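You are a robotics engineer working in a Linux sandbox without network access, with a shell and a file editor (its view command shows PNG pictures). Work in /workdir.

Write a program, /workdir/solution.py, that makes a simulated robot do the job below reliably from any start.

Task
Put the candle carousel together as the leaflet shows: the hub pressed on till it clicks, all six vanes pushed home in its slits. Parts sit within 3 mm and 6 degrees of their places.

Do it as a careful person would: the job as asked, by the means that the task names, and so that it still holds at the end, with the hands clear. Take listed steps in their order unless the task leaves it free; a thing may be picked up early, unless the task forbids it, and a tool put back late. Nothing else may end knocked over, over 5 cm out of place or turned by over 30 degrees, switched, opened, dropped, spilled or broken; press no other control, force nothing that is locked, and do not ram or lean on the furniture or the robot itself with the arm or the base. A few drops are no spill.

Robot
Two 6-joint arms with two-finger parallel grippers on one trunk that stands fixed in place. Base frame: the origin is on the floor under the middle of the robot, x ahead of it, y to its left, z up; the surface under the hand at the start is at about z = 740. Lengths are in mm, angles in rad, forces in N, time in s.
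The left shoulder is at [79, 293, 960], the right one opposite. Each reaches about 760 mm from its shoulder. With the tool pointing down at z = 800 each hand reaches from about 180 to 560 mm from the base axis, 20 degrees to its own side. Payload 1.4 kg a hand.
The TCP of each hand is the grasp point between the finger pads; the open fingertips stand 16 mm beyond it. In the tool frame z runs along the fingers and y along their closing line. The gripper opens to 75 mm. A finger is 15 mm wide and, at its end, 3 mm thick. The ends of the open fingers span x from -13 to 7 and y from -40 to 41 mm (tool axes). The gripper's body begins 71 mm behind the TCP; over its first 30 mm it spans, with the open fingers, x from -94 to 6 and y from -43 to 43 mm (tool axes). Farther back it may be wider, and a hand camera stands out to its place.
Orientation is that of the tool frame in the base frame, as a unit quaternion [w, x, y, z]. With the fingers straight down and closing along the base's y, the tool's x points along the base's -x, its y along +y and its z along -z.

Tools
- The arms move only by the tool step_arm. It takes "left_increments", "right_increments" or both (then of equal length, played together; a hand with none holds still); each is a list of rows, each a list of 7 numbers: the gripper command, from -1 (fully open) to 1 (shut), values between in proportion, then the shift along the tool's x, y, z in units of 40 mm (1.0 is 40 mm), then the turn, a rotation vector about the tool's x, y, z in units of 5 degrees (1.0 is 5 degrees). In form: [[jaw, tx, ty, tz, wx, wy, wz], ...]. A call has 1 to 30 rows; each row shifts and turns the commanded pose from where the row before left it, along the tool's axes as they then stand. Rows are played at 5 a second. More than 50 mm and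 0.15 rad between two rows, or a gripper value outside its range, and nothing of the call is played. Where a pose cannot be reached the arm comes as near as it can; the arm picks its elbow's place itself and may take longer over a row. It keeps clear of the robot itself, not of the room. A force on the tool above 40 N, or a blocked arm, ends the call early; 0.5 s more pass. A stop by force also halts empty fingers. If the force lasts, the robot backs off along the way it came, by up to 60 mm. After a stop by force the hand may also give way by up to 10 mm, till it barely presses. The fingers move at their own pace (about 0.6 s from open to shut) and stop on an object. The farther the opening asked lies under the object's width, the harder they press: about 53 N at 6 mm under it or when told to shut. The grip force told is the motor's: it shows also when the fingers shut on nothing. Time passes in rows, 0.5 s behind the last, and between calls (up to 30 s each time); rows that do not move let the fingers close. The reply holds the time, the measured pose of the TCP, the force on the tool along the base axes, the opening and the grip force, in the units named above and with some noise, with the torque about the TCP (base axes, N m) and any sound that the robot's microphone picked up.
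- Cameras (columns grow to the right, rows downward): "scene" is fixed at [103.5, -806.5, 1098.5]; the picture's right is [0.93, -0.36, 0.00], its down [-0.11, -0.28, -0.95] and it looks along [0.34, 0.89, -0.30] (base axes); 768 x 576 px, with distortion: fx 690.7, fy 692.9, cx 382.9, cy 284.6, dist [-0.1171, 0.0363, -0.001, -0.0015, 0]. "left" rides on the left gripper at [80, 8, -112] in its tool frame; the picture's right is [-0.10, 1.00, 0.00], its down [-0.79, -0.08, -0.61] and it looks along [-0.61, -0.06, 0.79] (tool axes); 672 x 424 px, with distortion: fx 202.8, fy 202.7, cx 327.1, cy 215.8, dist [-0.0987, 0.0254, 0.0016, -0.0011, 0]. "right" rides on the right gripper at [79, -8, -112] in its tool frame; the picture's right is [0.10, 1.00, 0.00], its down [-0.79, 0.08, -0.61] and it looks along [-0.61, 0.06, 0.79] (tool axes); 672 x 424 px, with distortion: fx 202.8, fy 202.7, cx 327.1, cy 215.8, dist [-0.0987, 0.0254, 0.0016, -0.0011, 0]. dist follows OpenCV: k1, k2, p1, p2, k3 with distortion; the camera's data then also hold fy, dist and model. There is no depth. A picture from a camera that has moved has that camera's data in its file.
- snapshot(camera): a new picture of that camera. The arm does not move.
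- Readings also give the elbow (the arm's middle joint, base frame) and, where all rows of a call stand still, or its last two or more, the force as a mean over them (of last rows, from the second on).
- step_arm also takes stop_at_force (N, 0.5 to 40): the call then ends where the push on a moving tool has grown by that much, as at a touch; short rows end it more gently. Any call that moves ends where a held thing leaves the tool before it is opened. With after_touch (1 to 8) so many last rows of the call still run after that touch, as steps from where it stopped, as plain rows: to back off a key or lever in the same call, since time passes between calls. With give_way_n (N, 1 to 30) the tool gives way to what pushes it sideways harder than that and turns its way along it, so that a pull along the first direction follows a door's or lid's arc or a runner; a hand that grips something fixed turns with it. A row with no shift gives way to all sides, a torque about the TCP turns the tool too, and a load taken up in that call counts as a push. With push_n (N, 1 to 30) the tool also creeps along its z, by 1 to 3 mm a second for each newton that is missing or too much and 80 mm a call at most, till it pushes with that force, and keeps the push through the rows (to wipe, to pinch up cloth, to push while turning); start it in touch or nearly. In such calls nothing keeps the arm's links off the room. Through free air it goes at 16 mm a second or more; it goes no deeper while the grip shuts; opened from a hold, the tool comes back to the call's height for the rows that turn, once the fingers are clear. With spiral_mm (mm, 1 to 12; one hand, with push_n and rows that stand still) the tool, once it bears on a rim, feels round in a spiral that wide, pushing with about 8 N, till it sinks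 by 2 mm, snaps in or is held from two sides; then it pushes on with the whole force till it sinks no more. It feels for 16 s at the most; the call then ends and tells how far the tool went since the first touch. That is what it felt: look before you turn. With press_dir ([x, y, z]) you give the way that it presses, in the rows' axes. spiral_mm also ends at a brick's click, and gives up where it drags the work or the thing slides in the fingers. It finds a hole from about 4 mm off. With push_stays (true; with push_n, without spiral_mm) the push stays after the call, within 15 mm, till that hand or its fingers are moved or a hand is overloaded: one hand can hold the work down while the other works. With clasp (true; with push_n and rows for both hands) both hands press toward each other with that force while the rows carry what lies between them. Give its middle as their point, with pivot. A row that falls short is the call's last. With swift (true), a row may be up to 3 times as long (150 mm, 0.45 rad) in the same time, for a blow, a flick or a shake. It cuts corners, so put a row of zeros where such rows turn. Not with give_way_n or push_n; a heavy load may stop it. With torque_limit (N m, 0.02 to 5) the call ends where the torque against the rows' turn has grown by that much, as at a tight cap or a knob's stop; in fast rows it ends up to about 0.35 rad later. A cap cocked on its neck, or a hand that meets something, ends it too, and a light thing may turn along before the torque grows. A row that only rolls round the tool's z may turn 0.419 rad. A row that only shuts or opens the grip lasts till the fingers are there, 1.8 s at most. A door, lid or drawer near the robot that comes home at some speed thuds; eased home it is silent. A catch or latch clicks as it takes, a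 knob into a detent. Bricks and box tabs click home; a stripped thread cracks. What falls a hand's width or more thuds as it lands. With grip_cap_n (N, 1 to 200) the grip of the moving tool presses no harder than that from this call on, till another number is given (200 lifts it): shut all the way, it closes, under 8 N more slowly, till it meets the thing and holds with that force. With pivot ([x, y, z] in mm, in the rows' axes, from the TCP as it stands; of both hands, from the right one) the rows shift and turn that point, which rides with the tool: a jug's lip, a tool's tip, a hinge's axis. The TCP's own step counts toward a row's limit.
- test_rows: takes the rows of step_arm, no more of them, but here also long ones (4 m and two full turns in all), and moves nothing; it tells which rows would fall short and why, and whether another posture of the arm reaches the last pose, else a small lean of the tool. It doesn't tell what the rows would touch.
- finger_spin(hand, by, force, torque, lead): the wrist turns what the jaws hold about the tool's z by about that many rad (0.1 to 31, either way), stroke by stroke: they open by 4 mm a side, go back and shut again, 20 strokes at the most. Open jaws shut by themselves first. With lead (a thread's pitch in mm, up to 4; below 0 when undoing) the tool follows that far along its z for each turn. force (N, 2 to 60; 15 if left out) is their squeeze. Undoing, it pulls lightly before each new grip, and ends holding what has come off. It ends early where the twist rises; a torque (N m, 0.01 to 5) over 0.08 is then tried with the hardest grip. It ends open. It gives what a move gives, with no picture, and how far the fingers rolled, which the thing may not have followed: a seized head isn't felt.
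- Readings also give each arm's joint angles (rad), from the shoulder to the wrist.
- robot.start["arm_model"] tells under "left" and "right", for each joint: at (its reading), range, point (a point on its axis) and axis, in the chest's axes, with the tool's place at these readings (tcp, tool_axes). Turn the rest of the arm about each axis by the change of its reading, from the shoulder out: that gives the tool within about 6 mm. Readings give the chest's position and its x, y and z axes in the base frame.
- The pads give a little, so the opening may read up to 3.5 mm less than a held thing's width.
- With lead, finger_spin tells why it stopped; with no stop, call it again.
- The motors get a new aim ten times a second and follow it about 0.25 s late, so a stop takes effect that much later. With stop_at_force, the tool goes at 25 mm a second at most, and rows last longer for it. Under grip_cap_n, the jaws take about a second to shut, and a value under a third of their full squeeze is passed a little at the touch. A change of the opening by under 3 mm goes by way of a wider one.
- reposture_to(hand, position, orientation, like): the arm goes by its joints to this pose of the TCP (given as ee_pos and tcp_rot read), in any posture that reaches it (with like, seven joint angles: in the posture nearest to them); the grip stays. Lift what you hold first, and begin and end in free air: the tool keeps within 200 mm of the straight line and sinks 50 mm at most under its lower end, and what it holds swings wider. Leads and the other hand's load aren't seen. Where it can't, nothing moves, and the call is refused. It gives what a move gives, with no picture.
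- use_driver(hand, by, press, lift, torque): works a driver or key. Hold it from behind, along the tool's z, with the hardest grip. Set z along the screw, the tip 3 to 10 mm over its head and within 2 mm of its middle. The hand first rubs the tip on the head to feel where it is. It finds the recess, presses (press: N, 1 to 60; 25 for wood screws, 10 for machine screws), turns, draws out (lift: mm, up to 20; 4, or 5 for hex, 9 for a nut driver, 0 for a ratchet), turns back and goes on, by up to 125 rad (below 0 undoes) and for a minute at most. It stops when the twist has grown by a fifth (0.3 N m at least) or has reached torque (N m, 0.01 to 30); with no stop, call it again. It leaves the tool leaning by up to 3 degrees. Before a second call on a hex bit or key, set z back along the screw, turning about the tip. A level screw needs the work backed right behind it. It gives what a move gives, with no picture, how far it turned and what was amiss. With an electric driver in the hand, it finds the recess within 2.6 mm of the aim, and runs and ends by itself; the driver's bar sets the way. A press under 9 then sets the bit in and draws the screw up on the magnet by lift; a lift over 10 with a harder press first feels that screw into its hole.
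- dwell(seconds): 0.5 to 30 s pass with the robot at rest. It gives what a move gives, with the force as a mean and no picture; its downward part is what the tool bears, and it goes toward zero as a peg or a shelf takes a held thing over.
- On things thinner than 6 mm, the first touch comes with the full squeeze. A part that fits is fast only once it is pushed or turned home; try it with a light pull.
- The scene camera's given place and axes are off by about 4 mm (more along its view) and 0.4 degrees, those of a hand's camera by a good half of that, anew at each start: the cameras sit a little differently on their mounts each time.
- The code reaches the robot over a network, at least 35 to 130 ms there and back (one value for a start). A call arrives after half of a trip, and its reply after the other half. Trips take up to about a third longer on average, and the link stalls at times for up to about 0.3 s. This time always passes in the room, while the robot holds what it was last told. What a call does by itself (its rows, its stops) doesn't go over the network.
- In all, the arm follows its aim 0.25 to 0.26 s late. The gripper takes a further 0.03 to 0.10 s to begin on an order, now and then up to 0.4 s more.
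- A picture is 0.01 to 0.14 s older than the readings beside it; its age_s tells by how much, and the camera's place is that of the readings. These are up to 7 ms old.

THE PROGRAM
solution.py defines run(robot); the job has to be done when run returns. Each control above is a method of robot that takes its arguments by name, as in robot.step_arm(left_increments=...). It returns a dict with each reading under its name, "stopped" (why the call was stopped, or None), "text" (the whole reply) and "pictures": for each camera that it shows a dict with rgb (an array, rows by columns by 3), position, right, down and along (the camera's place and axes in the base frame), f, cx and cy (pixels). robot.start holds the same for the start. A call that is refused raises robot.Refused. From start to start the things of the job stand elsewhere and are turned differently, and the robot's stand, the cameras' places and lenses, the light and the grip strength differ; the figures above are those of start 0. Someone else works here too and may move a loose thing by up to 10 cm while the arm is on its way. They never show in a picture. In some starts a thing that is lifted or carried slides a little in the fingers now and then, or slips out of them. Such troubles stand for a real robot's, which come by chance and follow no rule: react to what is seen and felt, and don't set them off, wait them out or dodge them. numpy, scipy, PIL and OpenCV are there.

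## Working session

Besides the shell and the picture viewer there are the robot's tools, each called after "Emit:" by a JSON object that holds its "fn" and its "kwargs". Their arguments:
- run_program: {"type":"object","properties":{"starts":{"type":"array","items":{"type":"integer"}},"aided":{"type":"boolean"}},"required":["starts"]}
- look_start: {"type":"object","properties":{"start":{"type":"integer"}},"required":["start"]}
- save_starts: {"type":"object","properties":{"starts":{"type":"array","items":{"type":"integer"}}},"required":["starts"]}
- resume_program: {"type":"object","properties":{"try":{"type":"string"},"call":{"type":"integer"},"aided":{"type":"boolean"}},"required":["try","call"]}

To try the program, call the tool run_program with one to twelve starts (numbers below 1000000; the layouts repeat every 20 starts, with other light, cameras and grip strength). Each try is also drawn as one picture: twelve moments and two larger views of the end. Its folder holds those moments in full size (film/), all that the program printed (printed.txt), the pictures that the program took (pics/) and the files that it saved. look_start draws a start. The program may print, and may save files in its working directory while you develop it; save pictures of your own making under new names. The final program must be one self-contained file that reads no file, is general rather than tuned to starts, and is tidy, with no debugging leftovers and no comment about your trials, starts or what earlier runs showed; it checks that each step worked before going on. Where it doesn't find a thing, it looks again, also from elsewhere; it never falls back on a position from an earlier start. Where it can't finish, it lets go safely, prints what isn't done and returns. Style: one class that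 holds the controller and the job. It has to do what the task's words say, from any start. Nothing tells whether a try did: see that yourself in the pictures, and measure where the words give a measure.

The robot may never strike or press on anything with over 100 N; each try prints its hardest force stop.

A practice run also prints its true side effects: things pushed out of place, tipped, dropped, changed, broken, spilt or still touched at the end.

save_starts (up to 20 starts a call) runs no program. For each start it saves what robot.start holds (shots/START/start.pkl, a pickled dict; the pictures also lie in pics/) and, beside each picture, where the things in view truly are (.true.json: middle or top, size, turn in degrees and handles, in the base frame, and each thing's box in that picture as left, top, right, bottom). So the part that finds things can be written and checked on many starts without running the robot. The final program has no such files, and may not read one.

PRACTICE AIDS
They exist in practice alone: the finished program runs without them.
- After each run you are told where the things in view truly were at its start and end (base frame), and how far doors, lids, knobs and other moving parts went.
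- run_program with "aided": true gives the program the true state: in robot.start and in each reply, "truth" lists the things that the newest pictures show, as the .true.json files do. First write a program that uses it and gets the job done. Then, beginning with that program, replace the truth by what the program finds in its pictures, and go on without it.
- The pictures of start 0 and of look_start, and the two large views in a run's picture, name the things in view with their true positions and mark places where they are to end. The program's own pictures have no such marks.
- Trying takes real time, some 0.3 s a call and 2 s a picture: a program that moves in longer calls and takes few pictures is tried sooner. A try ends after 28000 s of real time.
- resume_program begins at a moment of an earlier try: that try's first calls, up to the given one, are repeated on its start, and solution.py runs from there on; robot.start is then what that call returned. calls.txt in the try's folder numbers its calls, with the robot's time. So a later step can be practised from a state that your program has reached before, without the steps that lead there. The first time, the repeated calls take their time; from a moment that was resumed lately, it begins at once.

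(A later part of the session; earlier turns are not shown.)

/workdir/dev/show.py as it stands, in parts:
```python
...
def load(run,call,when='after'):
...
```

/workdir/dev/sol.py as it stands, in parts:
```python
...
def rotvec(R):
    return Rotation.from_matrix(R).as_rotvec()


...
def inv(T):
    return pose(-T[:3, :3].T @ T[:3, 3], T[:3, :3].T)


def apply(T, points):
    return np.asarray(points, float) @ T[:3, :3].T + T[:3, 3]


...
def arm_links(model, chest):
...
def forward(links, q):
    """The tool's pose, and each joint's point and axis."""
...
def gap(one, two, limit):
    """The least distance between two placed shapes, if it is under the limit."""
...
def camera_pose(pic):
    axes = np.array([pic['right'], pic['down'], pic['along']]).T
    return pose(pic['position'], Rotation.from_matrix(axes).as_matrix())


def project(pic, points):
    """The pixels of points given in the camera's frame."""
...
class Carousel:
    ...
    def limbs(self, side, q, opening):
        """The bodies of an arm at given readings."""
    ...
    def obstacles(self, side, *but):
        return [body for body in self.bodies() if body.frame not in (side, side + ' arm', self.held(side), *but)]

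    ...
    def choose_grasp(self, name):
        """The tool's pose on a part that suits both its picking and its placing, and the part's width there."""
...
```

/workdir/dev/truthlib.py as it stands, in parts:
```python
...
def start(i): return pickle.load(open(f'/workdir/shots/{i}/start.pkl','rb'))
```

View /workdir/v/m.png

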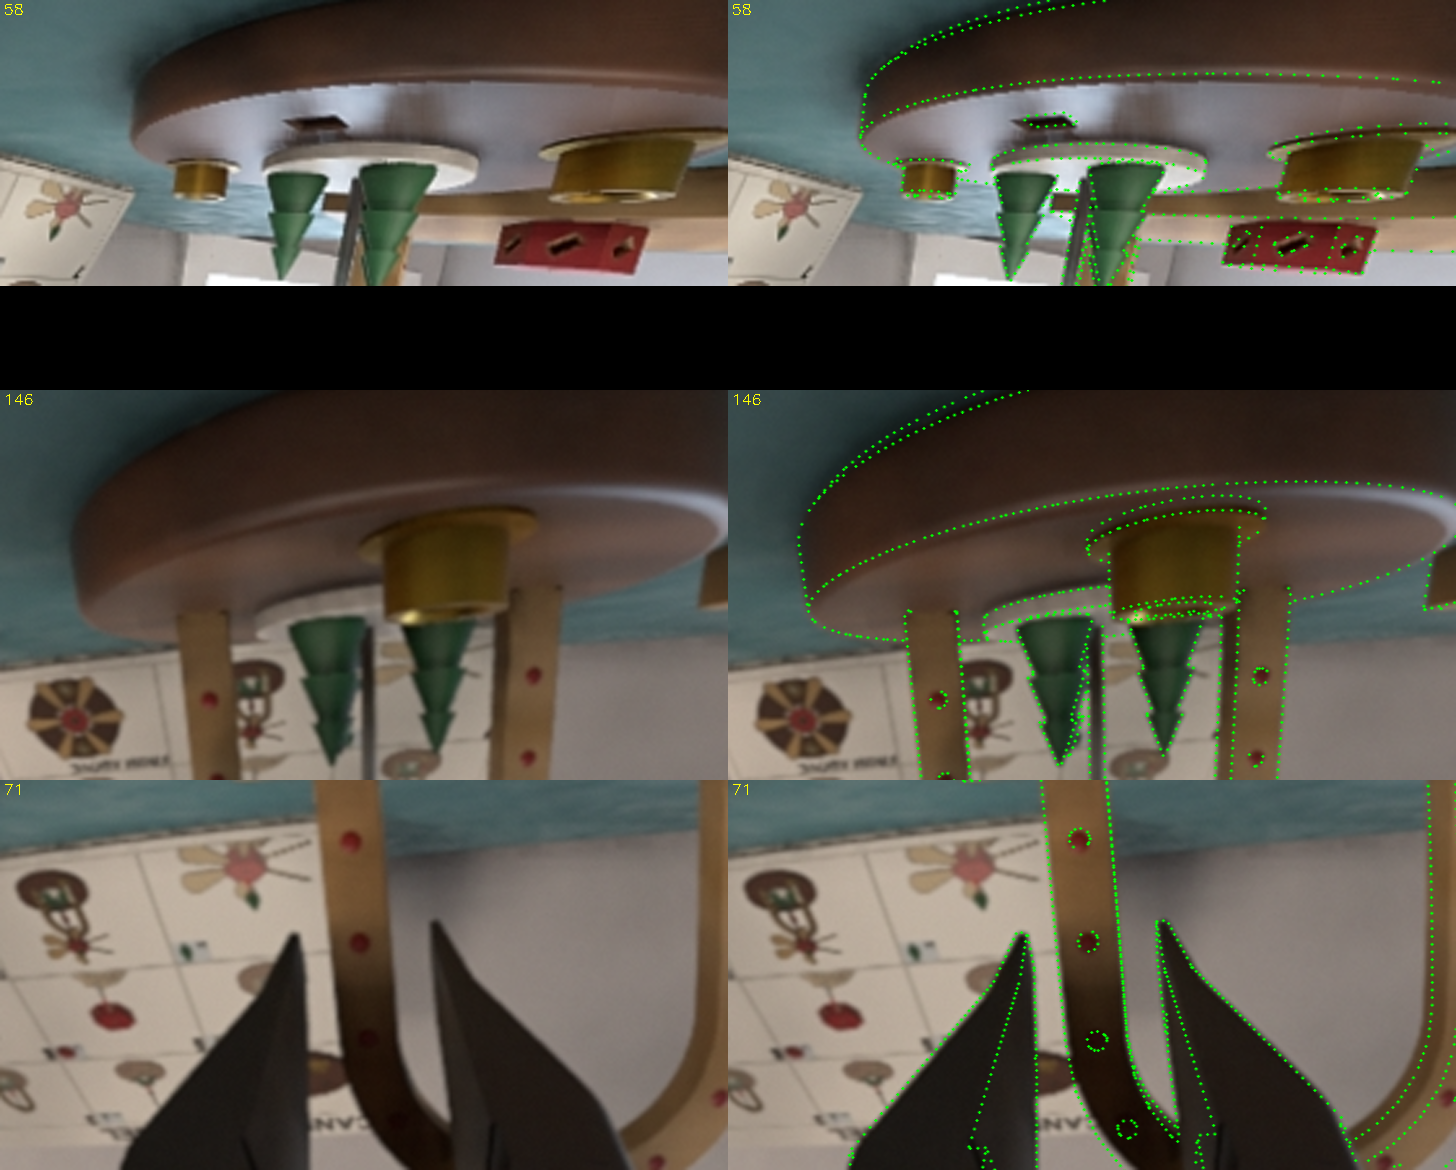

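```bash
cd /workdir; python3 - <<'E'
import pickle,sys; sys.path.insert(0,'dev')
from sol import *
np.set_printoptions(linewidth=220,formatter={'float':lambda v:f'{v:4.1f}'})
q0,out=pickle.load(open('/workdir/runs/006_start0/steps.pkl','rb'))
L=arm_links(pickle.load(open('shots/0/start.pkl','rb'))['arm_model']['left'],np.array([0,0,960.])); T0=forward(L,q0)[0]; print(q0)
def d(T,U): D=inv(T)@U; return np.r_[D[:3,3],1e3*rotvec(D[:3,:3])]
for tag,t,c,q,qr,p in out:
    if tag!='hold': C,Q=forward(L,c)[0],forward(L,q)[0]; print(tag[:3],d(T0,C),'err',d(C,Q))
E
```

```text
[ 0.4  0.2  1.6  0.9  1.5 -0.1]
arr [ 0.0  0.0  0.0  0.0  0.0  0.0] err [ 2.6  1.5  0.8 -1.4  8.9 -5.1]
j1 [ 0.4  0.0  1.0  0.4  3.0 -0.2] err [ 1.3  1.6  0.1 -2.5  2.1 -4.4]
j1 [ 0.8  0.0  2.1  0.8  5.9 -0.4] err [ 0.9  1.3 -0.1 -2.0  0.0 -2.7]
j1 [ 1.2  0.0  3.1  1.1  8.9 -0.5] err [ 0.8  0.2 -0.7 -1.5 -1.8  0.2]
j1 [ 1.6  0.0  4.2  1.5 11.9 -0.7] err [ 1.2 -0.2 -1.0 -1.2 -2.6 -0.3]
j1 [ 1.2  0.0  3.1  1.1  8.9 -0.5] err [ 1.6  0.1 -0.1 -1.2  0.1  0.2]
j1 [ 0.8  0.0  2.1  0.8  5.9 -0.4] err [ 1.9  0.4  0.6 -0.9  2.4 -1.0]
j1 [ 0.4  0.0  1.0  0.4  3.0 -0.2] err [-0.5  0.9  0.1 -1.9 -2.2 -1.1]
j1 [ 0.0  0.0  0.0  0.0  0.0  0.0] err [ 0.6  1.0  1.3 -1.7  2.0 -1.6]
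j1 [-0.4 -0.0 -1.0 -0.4 -3.0  0.2] err [-0.3  0.7  1.5 -1.4  2.6 -0.4]
j1 [-0.8 -0.0 -2.1 -0.8 -5.9  0.4] err [ 0.6  0.3  0.8 -1.3 -0.8  0.2]
j1 [ 0.0  0.0  0.0  0.0  0.0  0.0] err [ 0.2  0.5 -0.4 -1.6  0.4 -0.2]
j2 [ 1.0 -0.1  0.6  0.4  3.0 -0.2] err [ 0.8 -0.1  0.0 -0.5  1.2  0.7]
j2 [ 2.0 -0.2  1.1  0.8  5.9 -0.4] err [ 1.0  0.5 -0.3 -1.8  0.7 -0.5]
j2 [ 3.0 -0.3  1.7  1.1  8.9 -0.5] err [ 0.0  0.3 -0.6 -1.6 -1.6  0.2]
j2 [ 4.1 -0.4  2.2  1.5 11.9 -0.7] err [ 0.3  0.6 -0.3 -1.3 -0.7 -0.8]
j2 [ 3.0 -0.3  1.7  1.1  8.9 -0.5] err [ 0.7  0.5  0.0 -1.7  0.4 -0.3]
j2 [ 2.0 -0.2  1.1  0.8  5.9 -0.4] err [-0.3  0.9 -0.3 -1.6  0.6 -1.3]
j2 [ 1.0 -0.1  0.6  0.4  3.0 -0.2] err [ 0.5  0.1  0.3 -0.5  3.1  0.3]
j2 [ 0.0  0.0  0.0  0.0  0.0  0.0] err [ 1.2  0.2  0.6 -1.1  1.7  0.0]
j2 [-1.0  0.1 -0.6 -0.4 -3.0  0.2] err [ 0.4 -0.4 -0.1 -0.6  0.3  1.7]
j2 [-2.0  0.2 -1.1 -0.8 -5.9  0.4] err [-0.1  0.1 -0.3 -1.0 -0.9  0.5]
j2 [ 0.0  0.0  0.0  0.0  0.0  0.0] err [ 1.0  0.5 -0.0 -1.3 -0.3 -0.9]
j3 [ 0.7 -0.1 -0.1  0.4  3.0 -0.2] err [ 0.1  0.3 -0.0 -1.8 -3.8  0.4]
j3 [ 1.4 -0.2 -0.3  0.8  5.9 -0.4] err [-0.2  0.2 -0.5 -1.1 -0.9  0.5]
j3 [ 2.1 -0.3 -0.4  1.1  8.9 -0.5] err [-0.6 -0.1 -0.4 -0.9 -4.1  1.2]
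j3 [ 2.9 -0.4 -0.5  1.5 11.9 -0.7] err [ 0.7  0.3  0.7 -1.5 -1.4  0.2]
j3 [ 2.1 -0.3 -0.4  1.1  8.9 -0.5] err [ 0.1 -0.5  0.3 -0.6 -1.2  2.1]
j3 [ 1.4 -0.2 -0.3  0.8  5.9 -0.4] err [ 0.1 -0.0  0.3 -0.6  0.7  0.7]
j3 [ 0.7 -0.1 -0.1  0.4  3.0 -0.2] err [-0.9  0.1  0.1 -0.6 -0.2  0.8]
j3 [ 0.0  0.0  0.0  0.0  0.0  0.0] err [-0.0 -0.1  0.1 -0.6  4.1  1.1]
j3 [-0.7  0.1  0.1 -0.4 -3.0  0.2] err [ 1.5 -0.4  0.6 -0.4  3.3  0.4]
j3 [-1.4  0.2  0.3 -0.8 -5.9  0.4] err [ 1.0 -0.3  0.0 -0.0  3.3  0.7]
j3 [ 0.0  0.0  0.0  0.0  0.0  0.0] err [ 0.4 -0.5 -0.2 -2.1 -0.9  1.4]
all [ 0.1 -4.0  1.9 -6.9 16.6 -2.1] err [-0.9 -0.4 -0.3 -0.2 -5.4  2.0]
all [ 0.0  0.0  0.0  0.0  0.0  0.0] err [ 0.9 -0.6  0.3 -3.1  5.6 -5.7]
all [ 0.1 -4.0  1.9 -6.9 16.6 -2.1] err [-0.4 -0.6 -0.7 -0.9 -3.1  3.4]
all [ 0.0  0.0  0.0  0.0  0.0  0.0] err [ 0.8 -0.8  0.4 -3.2  9.6 -5.1]
all [ 0.0 -0.5  0.3 -0.9  2.2 -0.3] err [ 0.8 -0.2  0.1 -2.5  7.5 -4.9]
all [ 0.0 -1.1  0.5 -1.8  4.5 -0.6] err [ 1.3 -0.1 -0.4 -1.6  5.1 -3.5]
all [ 0.0 -1.6  0.8 -2.7  6.7 -0.9] err [ 1.5 -0.1 -0.2  0.4  3.1 -2.3]
all [ 0.1 -2.1  1.0 -3.6  8.9 -1.2] err [ 0.7  0.2 -0.1 -0.0  1.5 -0.4]
all [ 0.1 -2.6  1.3 -4.5 11.1 -1.5] err [-0.1  0.6 -0.4  2.5 -3.1 -0.1]
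all [ 0.1 -3.2  1.6 -5.5 13.3 -1.7] err [ 0.1  0.2 -0.9  4.4 -4.6  2.0]
all [ 0.1 -2.6  1.3 -4.5 11.1 -1.5] err [ 0.1 -0.3 -0.6  3.5 -2.4  1.7]
all [ 0.1 -2.1  1.0 -3.6  8.9 -1.2] err [ 0.2 -0.8 -0.4  2.6 -0.2  1.4]
all [ 0.0 -1.6  0.8 -2.7  6.7 -0.9] err [-0.1 -0.2 -0.2  0.0  0.7 -1.2]
all [ 0.0 -1.1  0.5 -1.8  4.5 -0.6] err [-0.0 -0.1  0.1 -1.5  3.0 -3.1]
all [ 0.0 -0.5  0.3 -0.9  2.2 -0.3] err [-0.1 -0.6  0.3 -2.5  5.0 -3.4]
all [ 0.0  0.0  0.0  0.0  0.0  0.0] err [ 1.4 -0.1  0.9 -4.0  6.0  2.3]
```

```bash
cd /workdir; python3 - <<'E'
import pickle,sys; sys.path.insert(0,'dev')
from sol import *; from show import *
from scipy.optimize import least_squares
np.set_printoptions(precision=1,suppress=True)
pic=pickle.load(open('shots/0/start.pkl','rb'))['pictures']['scene']; C=inv(camera_pose(pic))
r=least_squares(lambda z:project(pic,apply(C,[60,-300,z[0]]))-[83,402],[880]); z=r.x[0]; print(z,r.fun)
for uv in([262,492],[178,232],[0,545]): print(least_squares(lambda p:project(pic,apply(C,[*p,z]))-uv,[100,-300]).x)
print(least_squares(lambda p:project(pic,apply(C,[*p,740]))-[345,575],[100,-300]).x)
c=ck('runs/005_start0/ck_0148_end.pkl'); q=c.arms['left'].q
for b in c.obstacles('left'):
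    g=[gap(b,l,40) for l in c.limbs('left',q,30)[:-1]]
    if min(g)<40: print(b.frame,np.array(g))
import cProfile,pstats
cProfile.runctx("c.choose_grasp('candle 1'); c.post_watcher",globals(),locals(),'/tmp/p'); pstats.Stats('/tmp/p').sort_stats('cumtime').print_stats(9)
E
```

```text
860.1667043838526 [ 5.5 -0.9]
[ 160.3 -458.8]
[174.4 240.9]
[  17.5 -461.9]
[ 225.  -410.3]
spindle [21.4 40.  40.  40.  40.  40. ]
arch [22.7 22.7 40.  40.  40.  40. ]
table [40.  40.  40.  31.3 40.  40. ]
stand [40.  40.  37.4 40.  26.1 32.9]
Tue Dec 22 02:45:36 2026    /tmp/p

         2434816 function calls (2412963 primitive calls) in 9.540 seconds

   Ordered by: cumulative time
   List reduced from 129 to 9 due to restriction <9>

   ncalls  tottime  percall  cumtime  percall filename:lineno(function)
        1    0.000    0.000    9.540    9.540 {built-in method builtins.exec}
        1    0.000    0.000    9.540    9.540 <string>:1(<module>)
        1    0.003    0.003    9.540    9.540 /workdir/dev/sol.py:922(choose_grasp)
        9    0.010    0.001    9.399    1.044 /workdir/dev/sol.py:887(best_pose)
        4    0.007    0.002    7.002    1.751 /workdir/dev/sol.py:911(choose_seat)
15645/5113    0.014    0.000    5.742    0.001 {built-in method builtins.min}
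      480    0.005    0.000    5.712    0.012 /workdir/dev/sol.py:901(<genexpr>)
      360    0.037    0.000    5.708    0.016 /workdir/dev/sol.py:810(clearance)
    36720    1.881    0.000    5.231    0.000 /workdir/dev/sol.py:229(gap)
```

```bash
cd /workdir; ls -la . src dev runs; wc -l src/*.py
```

```text
.:
total 104
drwxr-xr-x  9 agent agent  4096 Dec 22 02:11 .
drwxr-xr-x 22 root  root   4096 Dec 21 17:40 ..
drwxr-xr-x  2 agent agent  4096 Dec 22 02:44 dev
drwxr-xr-x  2 agent agent  4096 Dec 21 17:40 pics
drwxr-xr-x  9 agent agent  4096 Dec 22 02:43 runs
drwxr-xr-x 22 agent agent  4096 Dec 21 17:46 shots
-rw-r--r--  1 agent agent 62568 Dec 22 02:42 solution.py
drwxr-xr-x  2 agent agent  4096 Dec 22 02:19 src
drwxr-xr-x  3 agent agent  4096 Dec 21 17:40 start0
drwxr-xr-x  2 agent agent  4096 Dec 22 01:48 v

dev:
total 94532
drwxr-xr-x 2 agent agent     4096 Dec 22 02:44 .
drwxr-xr-x 9 agent agent     4096 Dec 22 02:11 ..
-rw-r--r-- 1 agent agent     4534 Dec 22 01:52 ba.py
-rw-r--r-- 1 agent agent      490 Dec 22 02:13 build.py
-rw-r--r-- 1 agent agent     2738 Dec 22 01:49 cal2.py
-rw-r--r-- 1 agent agent     2810 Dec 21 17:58 calib.py
-rw-r--r-- 1 agent agent     2645 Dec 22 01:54 dim.json
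-rw-r--r-- 1 agent agent     1292 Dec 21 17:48 e1.py
-rw-r--r-- 1 agent agent     1701 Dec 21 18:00 e2.py
-rw-r--r-- 1 agent agent     1574 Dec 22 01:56 e3.py
-rw-r--r-- 1 agent agent     1224 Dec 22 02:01 err2.py
-rw-r--r-- 1 agent agent     2144 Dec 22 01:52 errmodel.py
-rw-r--r-- 1 agent agent     2534 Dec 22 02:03 fingers.py
-rw-r--r-- 1 agent agent 96598128 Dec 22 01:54 fits.pkl
-rw-r--r-- 1 agent agent    15820 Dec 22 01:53 geo.py
-rw-r--r-- 1 agent agent     5875 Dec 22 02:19 hooks.py
-rw-r--r-- 1 agent agent     1314 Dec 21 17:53 kin0.py
-rw-r--r-- 1 agent agent     2013 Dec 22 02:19 mock.py
-rw-r--r-- 1 agent agent      780 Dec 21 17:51 mont.py
-rw-r--r-- 1 agent agent     1031 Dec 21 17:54 ortho.py
-rw-r--r-- 1 agent agent     1174 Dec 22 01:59 reach.py
-rw-r--r-- 1 agent agent     2454 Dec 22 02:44 show.py
-rw-r--r-- 1 agent agent      638 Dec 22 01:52 show1.py
-rw-r--r-- 1 agent agent     1393 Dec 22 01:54 show2.py
-rw-r--r-- 1 agent agent    55318 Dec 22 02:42 sol.py
-rw-r--r-- 1 agent agent     1804 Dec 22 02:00 stiff.py
-rw-r--r-- 1 agent agent      914 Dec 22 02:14 sub.py
-rw-r--r-- 1 agent agent     1757 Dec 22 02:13 t1.py
-rw-r--r-- 1 agent agent      404 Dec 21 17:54 truthlib.py
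-rw-r--r-- 1 agent agent      478 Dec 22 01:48 watchdog.py
-rw-r--r-- 1 agent agent     3220 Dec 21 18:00 x2.py
-rw-r--r-- 1 agent agent     2602 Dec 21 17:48 xlib.py

runs:
total 36
drwxr-xr-x 9 agent agent 4096 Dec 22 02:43 .
drwxr-xr-x 9 agent agent 4096 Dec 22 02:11 ..
drwxr-xr-x 4 agent agent 4096 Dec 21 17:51 002_start0
drwxr-xr-x 4 agent agent 4096 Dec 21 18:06 003_start0
drwxr-xr-x 4 agent agent 4096 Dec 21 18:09 003_start13
drwxr-xr-x 4 agent agent 4096 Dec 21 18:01 003_start7
drwxr-xr-x 4 agent agent 4096 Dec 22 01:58 004_start0
drwxr-xr-x 4 agent agent 4096 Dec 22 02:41 005_start0
drwxr-xr-x 4 agent agent 4096 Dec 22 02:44 006_start0

src:
total 76
drwxr-xr-x 2 agent agent  4096 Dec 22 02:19 .
drwxr-xr-x 9 agent agent  4096 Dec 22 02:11 ..
-rw-r--r-- 1 agent agent 10626 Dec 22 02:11 1_geometry.py
-rw-r--r-- 1 agent agent  9545 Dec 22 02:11 2_vision.py
-rw-r--r-- 1 agent agent  3948 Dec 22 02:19 3_kit.py
-rw-r--r-- 1 agent agent 12624 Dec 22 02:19 4_state.py
-rw-r--r-- 1 agent agent  8380 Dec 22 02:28 5_move.py
-rw-r--r-- 1 agent agent 10195 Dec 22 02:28 6_job.py
  242 src/1_geometry.py
  171 src/2_vision.py
   73 src/3_kit.py
  233 src/4_state.py
  165 src/5_move.py
  189 src/6_job.py
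 1073 total
```

```bash
cd /workdir; cat src/1_geometry.py src/2_vision.py
```

```text
"""Puts the candle carousel together with two arms, guided by the hand cameras.

Every thing, hand and camera is a frame in one tree. A Kalman filter holds the frames' errors
and corrects them by laying the edges of a model of the scene on the edges in each picture.
Lengths are in mm, forces in N, joint angles in rad and all other angles in degrees.
"""
from types import SimpleNamespace

import cv2
import numpy as np
from scipy.spatial import ConvexHull
from scipy.spatial.transform import Rotation


# Poses

def pose(p=(0, 0, 0), R=None):
    T = np.eye(4)
    T[:3, 3] = p
    if R is not None:
        T[:3, :3] = R
    return T


def turn(vector):
    return Rotation.from_rotvec(vector).as_matrix()


def rotvec(R):
    return Rotation.from_matrix(R).as_rotvec()


def at(x, y, z):
    return pose((x, y, z))


def rx(angle):
    return pose(R=turn([np.radians(angle), 0, 0]))


def ry(angle):
    return pose(R=turn([0, np.radians(angle), 0]))


def rz(angle):
    return pose(R=turn([0, 0, np.radians(angle)]))


def inv(T):
    return pose(-T[:3, :3].T @ T[:3, 3], T[:3, :3].T)


def apply(T, points):
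    return np.asarray(points, float) @ T[:3, :3].T + T[:3, 3]


def length(v):
    return np.linalg.norm(v, axis=-1)


def unit(v):
    return v / np.maximum(length(v), 1e-9)[..., None]


def apart(T, U):
    """The distance and the angle between two poses."""
    return length(T[:3, 3] - U[:3, 3]), np.degrees(length(rotvec(T[:3, :3].T @ U[:3, :3])))


def between(T, U, share):
    return pose(T[:3, 3] + share * (U[:3, 3] - T[:3, 3]),
                T[:3, :3] @ turn(share * rotvec(T[:3, :3].T @ U[:3, :3])))


def aim(point, heading, lean):
    """A tool pose whose fingers point down, leaning toward a heading."""
    return pose(point) @ rz(heading) @ ry(180 - lean)


def bearing(v):
    return np.degrees(np.arctan2(v[1], v[0]))


# Arm kinematics

JOINTS = [0, 1, 3, 4, 5, 6]


def arm_links(model, chest):
    axes = unit(np.array(model['axis'])[JOINTS])
    axes_of_tool = Rotation.from_matrix(np.array(model['tool_axes']).T).as_matrix()
    return SimpleNamespace(rest=np.array(model['at'])[JOINTS], limits=np.array(model['range'])[JOINTS],
                           points=np.array(model['point'])[JOINTS] + chest, axes=axes,
                           cross=np.array([np.cross(np.eye(3), axis) for axis in axes]),
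                           tool=pose(np.array(model['tcp']) + chest, axes_of_tool))


def forward(links, q):
    """The tool's pose, and each joint's point and axis."""
    a = (q - links.rest)[:, None, None]
    turns = np.eye(3) + np.sin(a) * links.cross + (1 - np.cos(a)) * links.cross @ links.cross
    R, t, points, axes = np.eye(3), np.zeros(3), np.empty((6, 3)), np.empty((6, 3))
    for i in range(6):
        points[i], axes[i] = R @ links.points[i] + t, R @ links.axes[i]
        R = R @ turns[i]
        t = points[i] - R @ links.points[i]
    return pose(t, R) @ links.tool, points, axes


def inverse(links, T, seed):
    """The joint angles near a seed that give a tool pose, or None."""
    q = np.array(seed, float)
    for _ in range(30):
        now, points, axes = forward(links, q)
        miss = np.r_[T[:3, 3] - now[:3, 3], 200 * rotvec(T[:3, :3] @ now[:3, :3].T)]
        if np.abs(miss).max() < .01:
            return q
        J = np.c_[np.cross(axes, now[:3, 3] - points), 200 * axes].T
        step = np.linalg.solve(J.T @ J + 20 * np.eye(6), J.T @ miss)
        q += step * min(1, .4 / np.abs(step).max())
    return None


def slack(links, q):
    """How far a posture is from the joints' ends and from the stretched elbow (rad)."""
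    return min((q - links.limits[:, 0]).min(), (links.limits[:, 1] - q).min(), q[2] - .45)


# Shapes: unions of convex solids, each of one material

TABLE, WOOD, WALNUT, RED, GREEN, WHITE, BRASS, STEEL, HOLE, HAND, OTHER = range(11)
TABLE_TOP = 740


def box(x0, x1, y0, y1, z0, z1):
    return np.array([[x, y, z] for x in (x0, x1) for y in (y0, y1) for z in (z0, z1)], float)


def prism(corners, z0, z1):
    return np.array([[x, y, z] for z in (z0, z1) for x, y in corners], float)


def lathe(profile, sides=20):
    angles, swell = np.arange(sides) * 2 * np.pi / sides, 2 / (1 + np.cos(np.pi / sides))
    return np.array([[swell * r * np.cos(a), swell * r * np.sin(a), z] for r, z in profile for a in angles])


def shape(pieces, grain=4):
    """Planes, edges and points on the edges of a list of (corner points, material)."""
    solids, edges, offset = [], [], 0
    for k, (points, material) in enumerate(pieces):
        hull, centre = ConvexHull(points), (points.min(0) + points.max(0)) / 2
        solids.append((np.unique(hull.equations.round(6), axis=0), centre, length(points - centre).max(), material))
        normals = hull.equations[:, :3]
        for f, (corners, near) in enumerate(zip(hull.simplices + offset, hull.neighbors)):
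            edges += [[corners[i - 1], corners[i - 2], k, *normals[f], *normals[g]]
                      for i, g in enumerate(near) if f < g and normals[f] @ normals[g] < .99999]
        offset += len(points)
    edges, corners = np.array(edges), np.vstack([points for points, _ in pieces])
    starts, ends = corners[edges[:, 0].astype(int)], corners[edges[:, 1].astype(int)]
    skin = np.vstack([np.linspace(a, b, 2 + int(length(a - b) / grain)) for a, b in zip(starts, ends)])
    skin = skin[np.unique((skin / (.75 * grain)).round(), axis=0, return_index=True)[1]]
    centre = (corners.min(0) + corners.max(0)) / 2
    return SimpleNamespace(solids=solids, starts=starts, ends=ends, owner=edges[:, 2], skin=skin,
                           normals=(edges[:, 3:6], edges[:, 6:]), centre=centre, radius=length(corners - centre).max())


def slit(k):
    """The mouth of a slit in the hub's frame: x points out, y runs along the slit."""
    return rz(60 * k) @ at(24, 0, 12) @ rx(35)


def kit_shapes():
    """The parts and their holders, each with its foot at the origin (a vane: its middle)."""
    base = [(lathe([(81, 0), (85, 4), (85, 20.8)], 64), WALNUT), (lathe([(2.6, 20), (2.6, 20.85)], 12), HOLE)]
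    arch = [(box(-13.5, 13.5, -9, 9, 127, 148), WOOD), (lathe([(5.5, 126.95), (5.5, 148.05)], 12), HOLE)]
    dots = [(50, 37), (50, 62), (50, 87.2), (44, 111.2), (27.1, 129.5)]
    for s in (-1, 1):
        base.append((box(s * 43.8, s * 56.6, -6.4, 6.4, 20, 20.85), HOLE))
        base += [(lathe([(r, 20.8), (r, top)]) + [0, s * 64.5, 0], material)
                 for r, top, material in ((15.8, 22.9, BRASS), (11.7, 35.2, BRASS), (7.2, 35.25, HOLE))]
        arch += [(box(s * 42.3, s * 58, -5.8, 5.8, 12, 87.4), WOOD), (box(s * 44, s * 56, -5.6, 5.6, 0, 12), WOOD)]
        arch += [(np.array([[s * r * np.cos(a), y, 87.4 + r * np.sin(a)] for r in (42.3, 58) for y in (-5.8, 5.8)
                            for a in np.radians([13 * k, 13 * k + 13])]), WOOD) for k in range(6)]
        arch += [(apply(at(s * x, 0, z) @ rx(90), lathe([(2.5, -6.1), (2.5, 6.1)], 12)), RED) for x, z in dots]
    spindle = [(lathe([(2.4, 0), (2.4, 176)], 12), STEEL), (lathe([(34, 17.5), (34, 21.9)], 40), WHITE),
               (lathe([(3.5, 78.3), (6.7, 81.5), (6.7, 99.3), (3.5, 102.5)], 16), RED)]
    tiers = [(10.8, 21.9), (6.3, 36.1)], [(8.3, 36.1), (3.5, 49.5)], [(5.5, 49.5), (.3, 62.8)]
    spindle += [(apply(rz(120 * k) @ at(21, 0, 0), lathe(tier, 16)), GREEN) for k in range(3) for tier in tiers]
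    hub = [(prism([apply(rz(30 + 60 * k), [27.7, 0, 0])[:2] for k in range(6)], 0, 24), RED),
           (lathe([(3.1, -.05), (3.1, 24.05)], 12), HOLE)]
    hub += [(apply(slit(k) @ at(0, -.25, -.35), box(-1, .05, -6.6, 6.6, -3.7, 3.7)), HOLE) for k in range(6)]
    blade = [(-24.7, 4.8), (26, 16), (35.5, 14.5), (41.3, 7.7)]
    return dict(
        base=base, arch=arch, spindle=spindle, hub=hub,
        candle=[(lathe([(7, 0), (7, 56.5), (1.9, 64.5)]), WHITE)],
        finial=[(lathe([(5.7, 8), (8, 11.9), (8.3, 20.2), (5.8, 27.3), (.9, 38)]), GREEN)],
        vane=[(box(-39.8, -24.7, -4.8, 4.8, -2, 2), WOOD),
              (prism(blade + [(43.2, 0)] + [(x, -y) for x, y in blade], -2, 2), WOOD)],
        block=[(box(-85, 85, -120, 120, 0, 22), WOOD)],
        rest=[(box(-110, 110, -95, 95, 0, 7.8), WALNUT)]
        + [(box(x - 3.7, x + 3.7, -90, 90, 7.8, 20), WOOD) for x in (-82.4, -26.2, 26.2, 82.4)])


def robot_shapes():
    """Fingers and palm in the tool's frame, the limbs along z from their upper joint."""
    tip = [(6.3, 15.8, 0, 3), (-6.1, 15.8, 0, 3)]
    middle = [(5, -5.2, 0, 6.7), (-24.9, -5.2, .6, 6.7)]
    root = [(6.8, -55.8, 3.2, 25.4), (-48.8, -31.5, 2.4, 12), (-48.8, -55.8, 4.2, 20)]
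    finger = [np.array([[x, y, z] for x, z, *ys in rows for y in ys]) for rows in (tip + middle, middle + root)]
    finger += [np.array([[x, y, z] for y in (6, 14) for x, z in [(-48, -32), (-94, -56), (-94, -62), (-48, -62)]]),
               box(-48, 7, 0, 24, -68, -56)]
    palm = [box(-94, 7, -45, 45, -90, -64), lathe([(30, -200), (30, -90)], 12) + [-44, 0, 0],
            box(-96, -70, -20, 20, -200, -90)]
    pieces = dict(finger=finger, thumb=[points * [1, -1, 1] for points in finger], palm=palm,
                  lens=[box(-20, 75, -12, 12, -126, -114), box(72, 101, -20, 20, -135, -105)],
                  wrist=[lathe([(42, -35), (42, 100)], 8)], forearm=[lathe([(40, -35), (36, 270)], 8)],
                  upper=[lathe([(45, -40), (45, 300)], 8)])
    return {kind: [(points, HAND) for points in group] for kind, group in pieces.items()}


def room_shapes():
    """What the hands keep off, in the base frame: the table, the robot's stand, the room for the leaflet."""
    leaflet = [[x, y, z] for y in (-300, 400) for x, z in [(625, 740), (765, 1010), (900, 1010), (900, 740)]]
    return dict(table=[(box(180, 900, -800, 800, 700, TABLE_TOP), TABLE)],
                stand=[(box(-200, 140, -450, 450, 700, 905), OTHER)], leaflet=[(np.array(leaflet, float), OTHER)])


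def gap(one, two, limit):
    """The least distance between two placed shapes, if it is under the limit."""
    if length(apply(one.T, one.form.centre) - apply(two.T, two.form.centre)) > one.form.radius + two.form.radius + limit:
        return limit
    for a, b in ((one, two), (two, one)):
        points = apply(inv(a.T) @ b.T, b.form.skin)
        points = points[length(points - a.form.centre) < a.form.radius + max(limit, 0)]
        for planes, centre, radius, _ in a.form.solids if len(points) else ():
            near = points[((points - centre) ** 2).sum(1) < (radius + max(limit, 0)) ** 2]
            if len(near):
                limit = min(limit, (near @ planes[:, :3].T + planes[:, 3]).max(1).min())
    return limit


# Pictures

COLOURS = np.array([[78, 104, 105], [165, 127, 88], [90, 64, 50], [140, 50, 46], [48, 82, 52], [185, 175, 163],
                    [122, 92, 35], [115, 110, 105], [38, 22, 12], [55, 53, 51], [140, 132, 127]], float)
SPREADS = np.array([[.45, .13, .1], [.4, .1, .15], [.45, .17, .17], [.4, .35, .15], [.5, .25, .2], [.35, .07, .1],
                    [.6, .15, .45], [.6, .1, .12], [.5, .25, .3], [.4, .07, .08], [.9, .3, .25]])


def camera_pose(pic):
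    axes = np.array([pic['right'], pic['down'], pic['along']]).T
    return pose(pic['position'], Rotation.from_matrix(axes).as_matrix())


def project(pic, points):
    """The pixels of points given in the camera's frame."""
    z = np.maximum(points[..., 2], 1e-3)
    x, y = points[..., 0] / z, points[..., 1] / z
    k1, k2, p1, p2, k3 = map(float, pic['dist'])
    r = np.minimum(x * x + y * y, 100)
    gain = 1 + r * (k1 + r * (k2 + r * k3))
    return np.stack([pic['f'] * (x * gain + 2 * p1 * x * y + p2 * (r + 2 * x * x)) + pic['cx'],
                     pic['fy'] * (y * gain + p1 * (r + 2 * y * y) + 2 * p2 * x * y) + pic['cy']], -1)


def in_view(pic, points):
    uv, (height, width) = project(pic, points), pic['rgb'].shape[:2]
    return (points[..., 2] > .45 * length(points)) & (uv > 4).all(-1) & (uv < [width - 5, height - 5]).all(-1)


def cast(bodies, eye, rays):
    """What each unit ray from the eye meets first."""
    n = len(rays)
    hit = SimpleNamespace(depth=np.full(n, 1e5), body=np.full(n, -1), solid=np.full(n, -1),
                          material=np.full(n, OTHER), normal=np.zeros((n, 3)))
    for i, body in enumerate(bodies):
        origin, local = apply(inv(body.T), eye), rays @ body.T[:3, :3]

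        def passing(among, centre, radius):
            to = centre - origin
            return among[to @ to - np.maximum(local[among] @ to, 0) ** 2 < radius ** 2]

        some = passing(np.arange(n), body.form.centre, body.form.radius)
        for k, (planes, centre, radius, material) in enumerate(body.form.solids if len(some) else ()):
            near = passing(some, centre, radius)
            slope = local[near] @ planes[:, :3].T
            t = -(planes[:, :3] @ origin + planes[:, 3]) / np.where(np.abs(slope) < 1e-9, 1e-9, slope)
            enter = np.where(slope <= -1e-9, t, -1e9)
            depth = enter.max(1)
            first = (depth > 0) & (depth < np.where(slope > -1e-9, t, 1e9).min(1)) & (depth < hit.depth[near])
            near = near[first]
            hit.depth[near], hit.body[near], hit.solid[near], hit.material[near] = depth[first], i, k, material
            hit.normal[near] = planes[enter.argmax(1)[first], :3] @ body.T[:3, :3].T
    return hit


def outline(pic, camera, bodies, targets, spacing=2.5):
    """Points on the visible edges of the target bodies, with the materials on either side."""
    eye, back, rows = camera[:3, 3], inv(camera), [np.zeros((0, 8))]
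    for i in targets:
        form, T = bodies[i].form, bodies[i].T
        A, B = apply(T, form.starts), apply(T, form.ends)
        one, two = (((apply(inv(T), eye) - form.starts) * normals).sum(1) > 0 for normals in form.normals)
        sharp = (form.normals[0] * form.normals[1]).sum(1) < .8
        ahead = np.maximum(apply(back, A)[:, 2], apply(back, B)[:, 2]) > 20
        edges = np.flatnonzero(((one != two) | (one & two & sharp)) & ahead)
        marks = np.r_[0, np.cumsum(pic['f'] * length(unit(A[edges] - eye) - unit(B[edges] - eye)) + 1e-6)]
        steps = np.arange(spacing / 2, marks[-1], spacing)
        k = np.searchsorted(marks, steps) - 1
        share, edges = (steps - marks[k]) / (marks[k + 1] - marks[k]), edges[k]
        way = B[edges] - A[edges]
        rows.append(np.c_[np.full(len(edges), i), form.owner[edges], A[edges] + share[:, None] * way, unit(way)])
    rows = np.vstack(rows)
    rows = rows[in_view(pic, apply(back, rows[:, 2:5]))]
    X, way = rows[:, 2:5], rows[:, 5:]
    far = length(X - eye)
    across = unit(np.cross(way, X - eye)) * (.5 * far / pic['f'])[:, None]
    a, b = (cast(bodies, eye, unit(X + s * across - eye)) for s in (-1, 1))
    own_a, own_b = ((hit.body == rows[:, 0]) & (hit.solid == rows[:, 1]) for hit in (a, b))
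    keep = (own_a | own_b) & (own_a | (a.depth > far - 3)) & (own_b | (b.depth > far - 3))
    keep &= (a.material != b.material) | (np.abs(a.depth - b.depth) > 8) | ((a.normal * b.normal).sum(1) < .8)
    uv = project(pic, apply(back, X))
    normal = unit(project(pic, apply(back, X + .1 * way)) - uv)[:, ::-1] * [-1, 1]
    normal *= np.sign(((project(pic, apply(back, X + across)) - uv) * normal).sum(1))[:, None]
    return SimpleNamespace(frame=np.array([body.frame for body in bodies])[rows[keep, 0].astype(int)], X=X[keep],
                           uv=uv[keep], normal=normal[keep], sides=np.c_[a.material, b.material][keep])


def tone(rgb):
    """Brightness and two hue axes on a log scale."""
    r, g, b = np.moveaxis(np.log(rgb + 12.), -1, 0)
    return np.stack([(r + g + b) / 3, r - g, g - b], -1)


def likeness(shade, material):
    """How well tones fit a material, from 0 to 1."""
    return 1 / (1 + (((shade - tone(COLOURS)[material]) / SPREADS[material]) ** 2).sum(-1) / 6) ** 2


def classify(image):
    """For each material, its share in explaining each pixel's colour."""
    shade = tone(image)
    fit = np.stack([likeness(shade, m) ** 2 / SPREADS[m].prod() for m in range(len(COLOURS))])
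    return (fit / fit.sum(0)).astype(np.float32)


def steps_across(image, edge, reach):
    """The likeliest colour steps along each edge point's normal: their offsets (px) and weights."""
    t = np.arange(-reach - 3, reach + 3.1, .5)
    grid = (edge.uv[:, None] + t[None, :, None] * edge.normal[:, None]).astype(np.float32)
    line = cv2.remap(image, grid[..., 0], grid[..., 1], cv2.INTER_CUBIC, borderMode=cv2.BORDER_REPLICATE).clip(0, 255)
    step = line[:, 6:-4] - line[:, 4:-6] + line[:, 7:-3] - line[:, 3:-7]
    grey = step.mean(-1, keepdims=True)
    size = np.sqrt(grey[..., 0] ** 2 + 2 * ((step - grey) ** 2).sum(-1)) / 3
    shade = tone(line)
    before, after, a, b = shade[:, 1:-9], shade[:, 9:-1], edge.sides[:, :1], edge.sides[:, 1:]
    fit, swapped = likeness(before, a) * likeness(after, b), likeness(before, b) * likeness(after, a)
    weight = np.sqrt(fit) * fit / (fit + swapped) * size ** 2 / (size ** 2 + 25)
    left, middle, right = size[:, :-2], size[:, 1:-1], size[:, 2:]
    weight = np.where((middle >= left) & (middle > right), weight[:, 1:-1], 0)
    offset = np.where(weight > 0, t[6:-6] + .25 * (left - right) / np.minimum(left - 2 * middle + right, -1e-6), 0)
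    best = np.argsort(-weight, axis=1)[:, :4]
    return np.take_along_axis(offset, best, 1), np.take_along_axis(weight, best, 1)


def coarse_match(shares, edge, modes, rng):
    """The mix of image motions (points, 2, modes; unit variance) that best parts the right materials."""
    keep = rng.permutation(np.flatnonzero(edge.sides[:, 0] != edge.sides[:, 1]))[:350]
    if len(keep) < 10:
        return np.zeros(modes.shape[2])
    uv, normal, sides, modes = edge.uv[keep], edge.normal[keep], edge.sides[keep], modes[keep]
    extent, (height, width) = np.sqrt((modes ** 2).sum((1, 2)).mean()), shares.shape[1:]
    tries = np.vstack([np.zeros(modes.shape[2]), rng.normal(size=(3000, modes.shape[2]))])
    for scale in (1, .5, .25, .12, .06):
        blur = float(np.clip(.15 * extent * scale, .7, 5))
        soft = np.stack([cv2.GaussianBlur(share, (0, 0), blur) for share in shares])
        moved = uv + np.einsum('nkm,tm->tnk', modes, tries, optimize=True)
        score = -.003 * len(uv) * (tries ** 2).sum(1)
        for k, sign in enumerate((-1, 1)):
            p = (moved + sign * (1 + blur) * normal + .5).astype(int)
            x, y = p[..., 0].clip(0, width - 1), p[..., 1].clip(0, height - 1)
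            score += (soft[sides[:, k], y, x] - soft[sides[:, 1 - k], y, x]).sum(1)
        best = tries[np.argsort(-score)[:20]]
        tries = np.vstack([best, np.repeat(best, 40, 0) + rng.normal(size=(800, best.shape[1])) * scale * .35])
    return best[0]


def scan(pic, camera, shares, probes, materials, rng):
    """The places (x, y, heading) where points of given materials fit a picture best, the best first."""
    weights = 1 / np.sqrt(np.bincount(materials)[materials])
    back, (height, width) = inv(camera).astype(np.float32), shares.shape[1:]
    probes = probes.astype(np.float32)

    def merit(places, soft):
        x, y, heading = places.astype(np.float32).T[..., None]
        c, s = np.cos(np.radians(heading)), np.sin(np.radians(heading))
        world = np.stack([x + c * probes[:, 0] - s * probes[:, 1], y + s * probes[:, 0] + c * probes[:, 1],
                          probes[:, 2] + 0 * x], -1)
        uv = project(pic, world @ back[:3, :3].T + back[:3, 3]) + 1.5
        u, v = uv[..., 0].clip(0, width + 1).astype(int), uv[..., 1].clip(0, height + 1).astype(int)
        return soft[materials, v, u] @ weights

    places = rng.uniform([220, -520, -180], [680, 560, 180], (30000, 3))
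    for blur, count, spread in ((3, 300, 8), (2, 150, 4), (1, 60, 2), (1, 60, 0)):
        soft = [np.pad(cv2.GaussianBlur(share + .2 * shares[HAND], (0, 0), blur), 1, constant_values=.2)
                for share in shares]
        merits = np.concatenate([merit(some, np.stack(soft)) for some in np.array_split(places, 15)])
        best = places[np.argsort(-merits)[:count]]
        places = np.vstack([best, np.repeat(best, 20, 0) + rng.normal(size=(20 * count, 3)) * spread])
    return best
```

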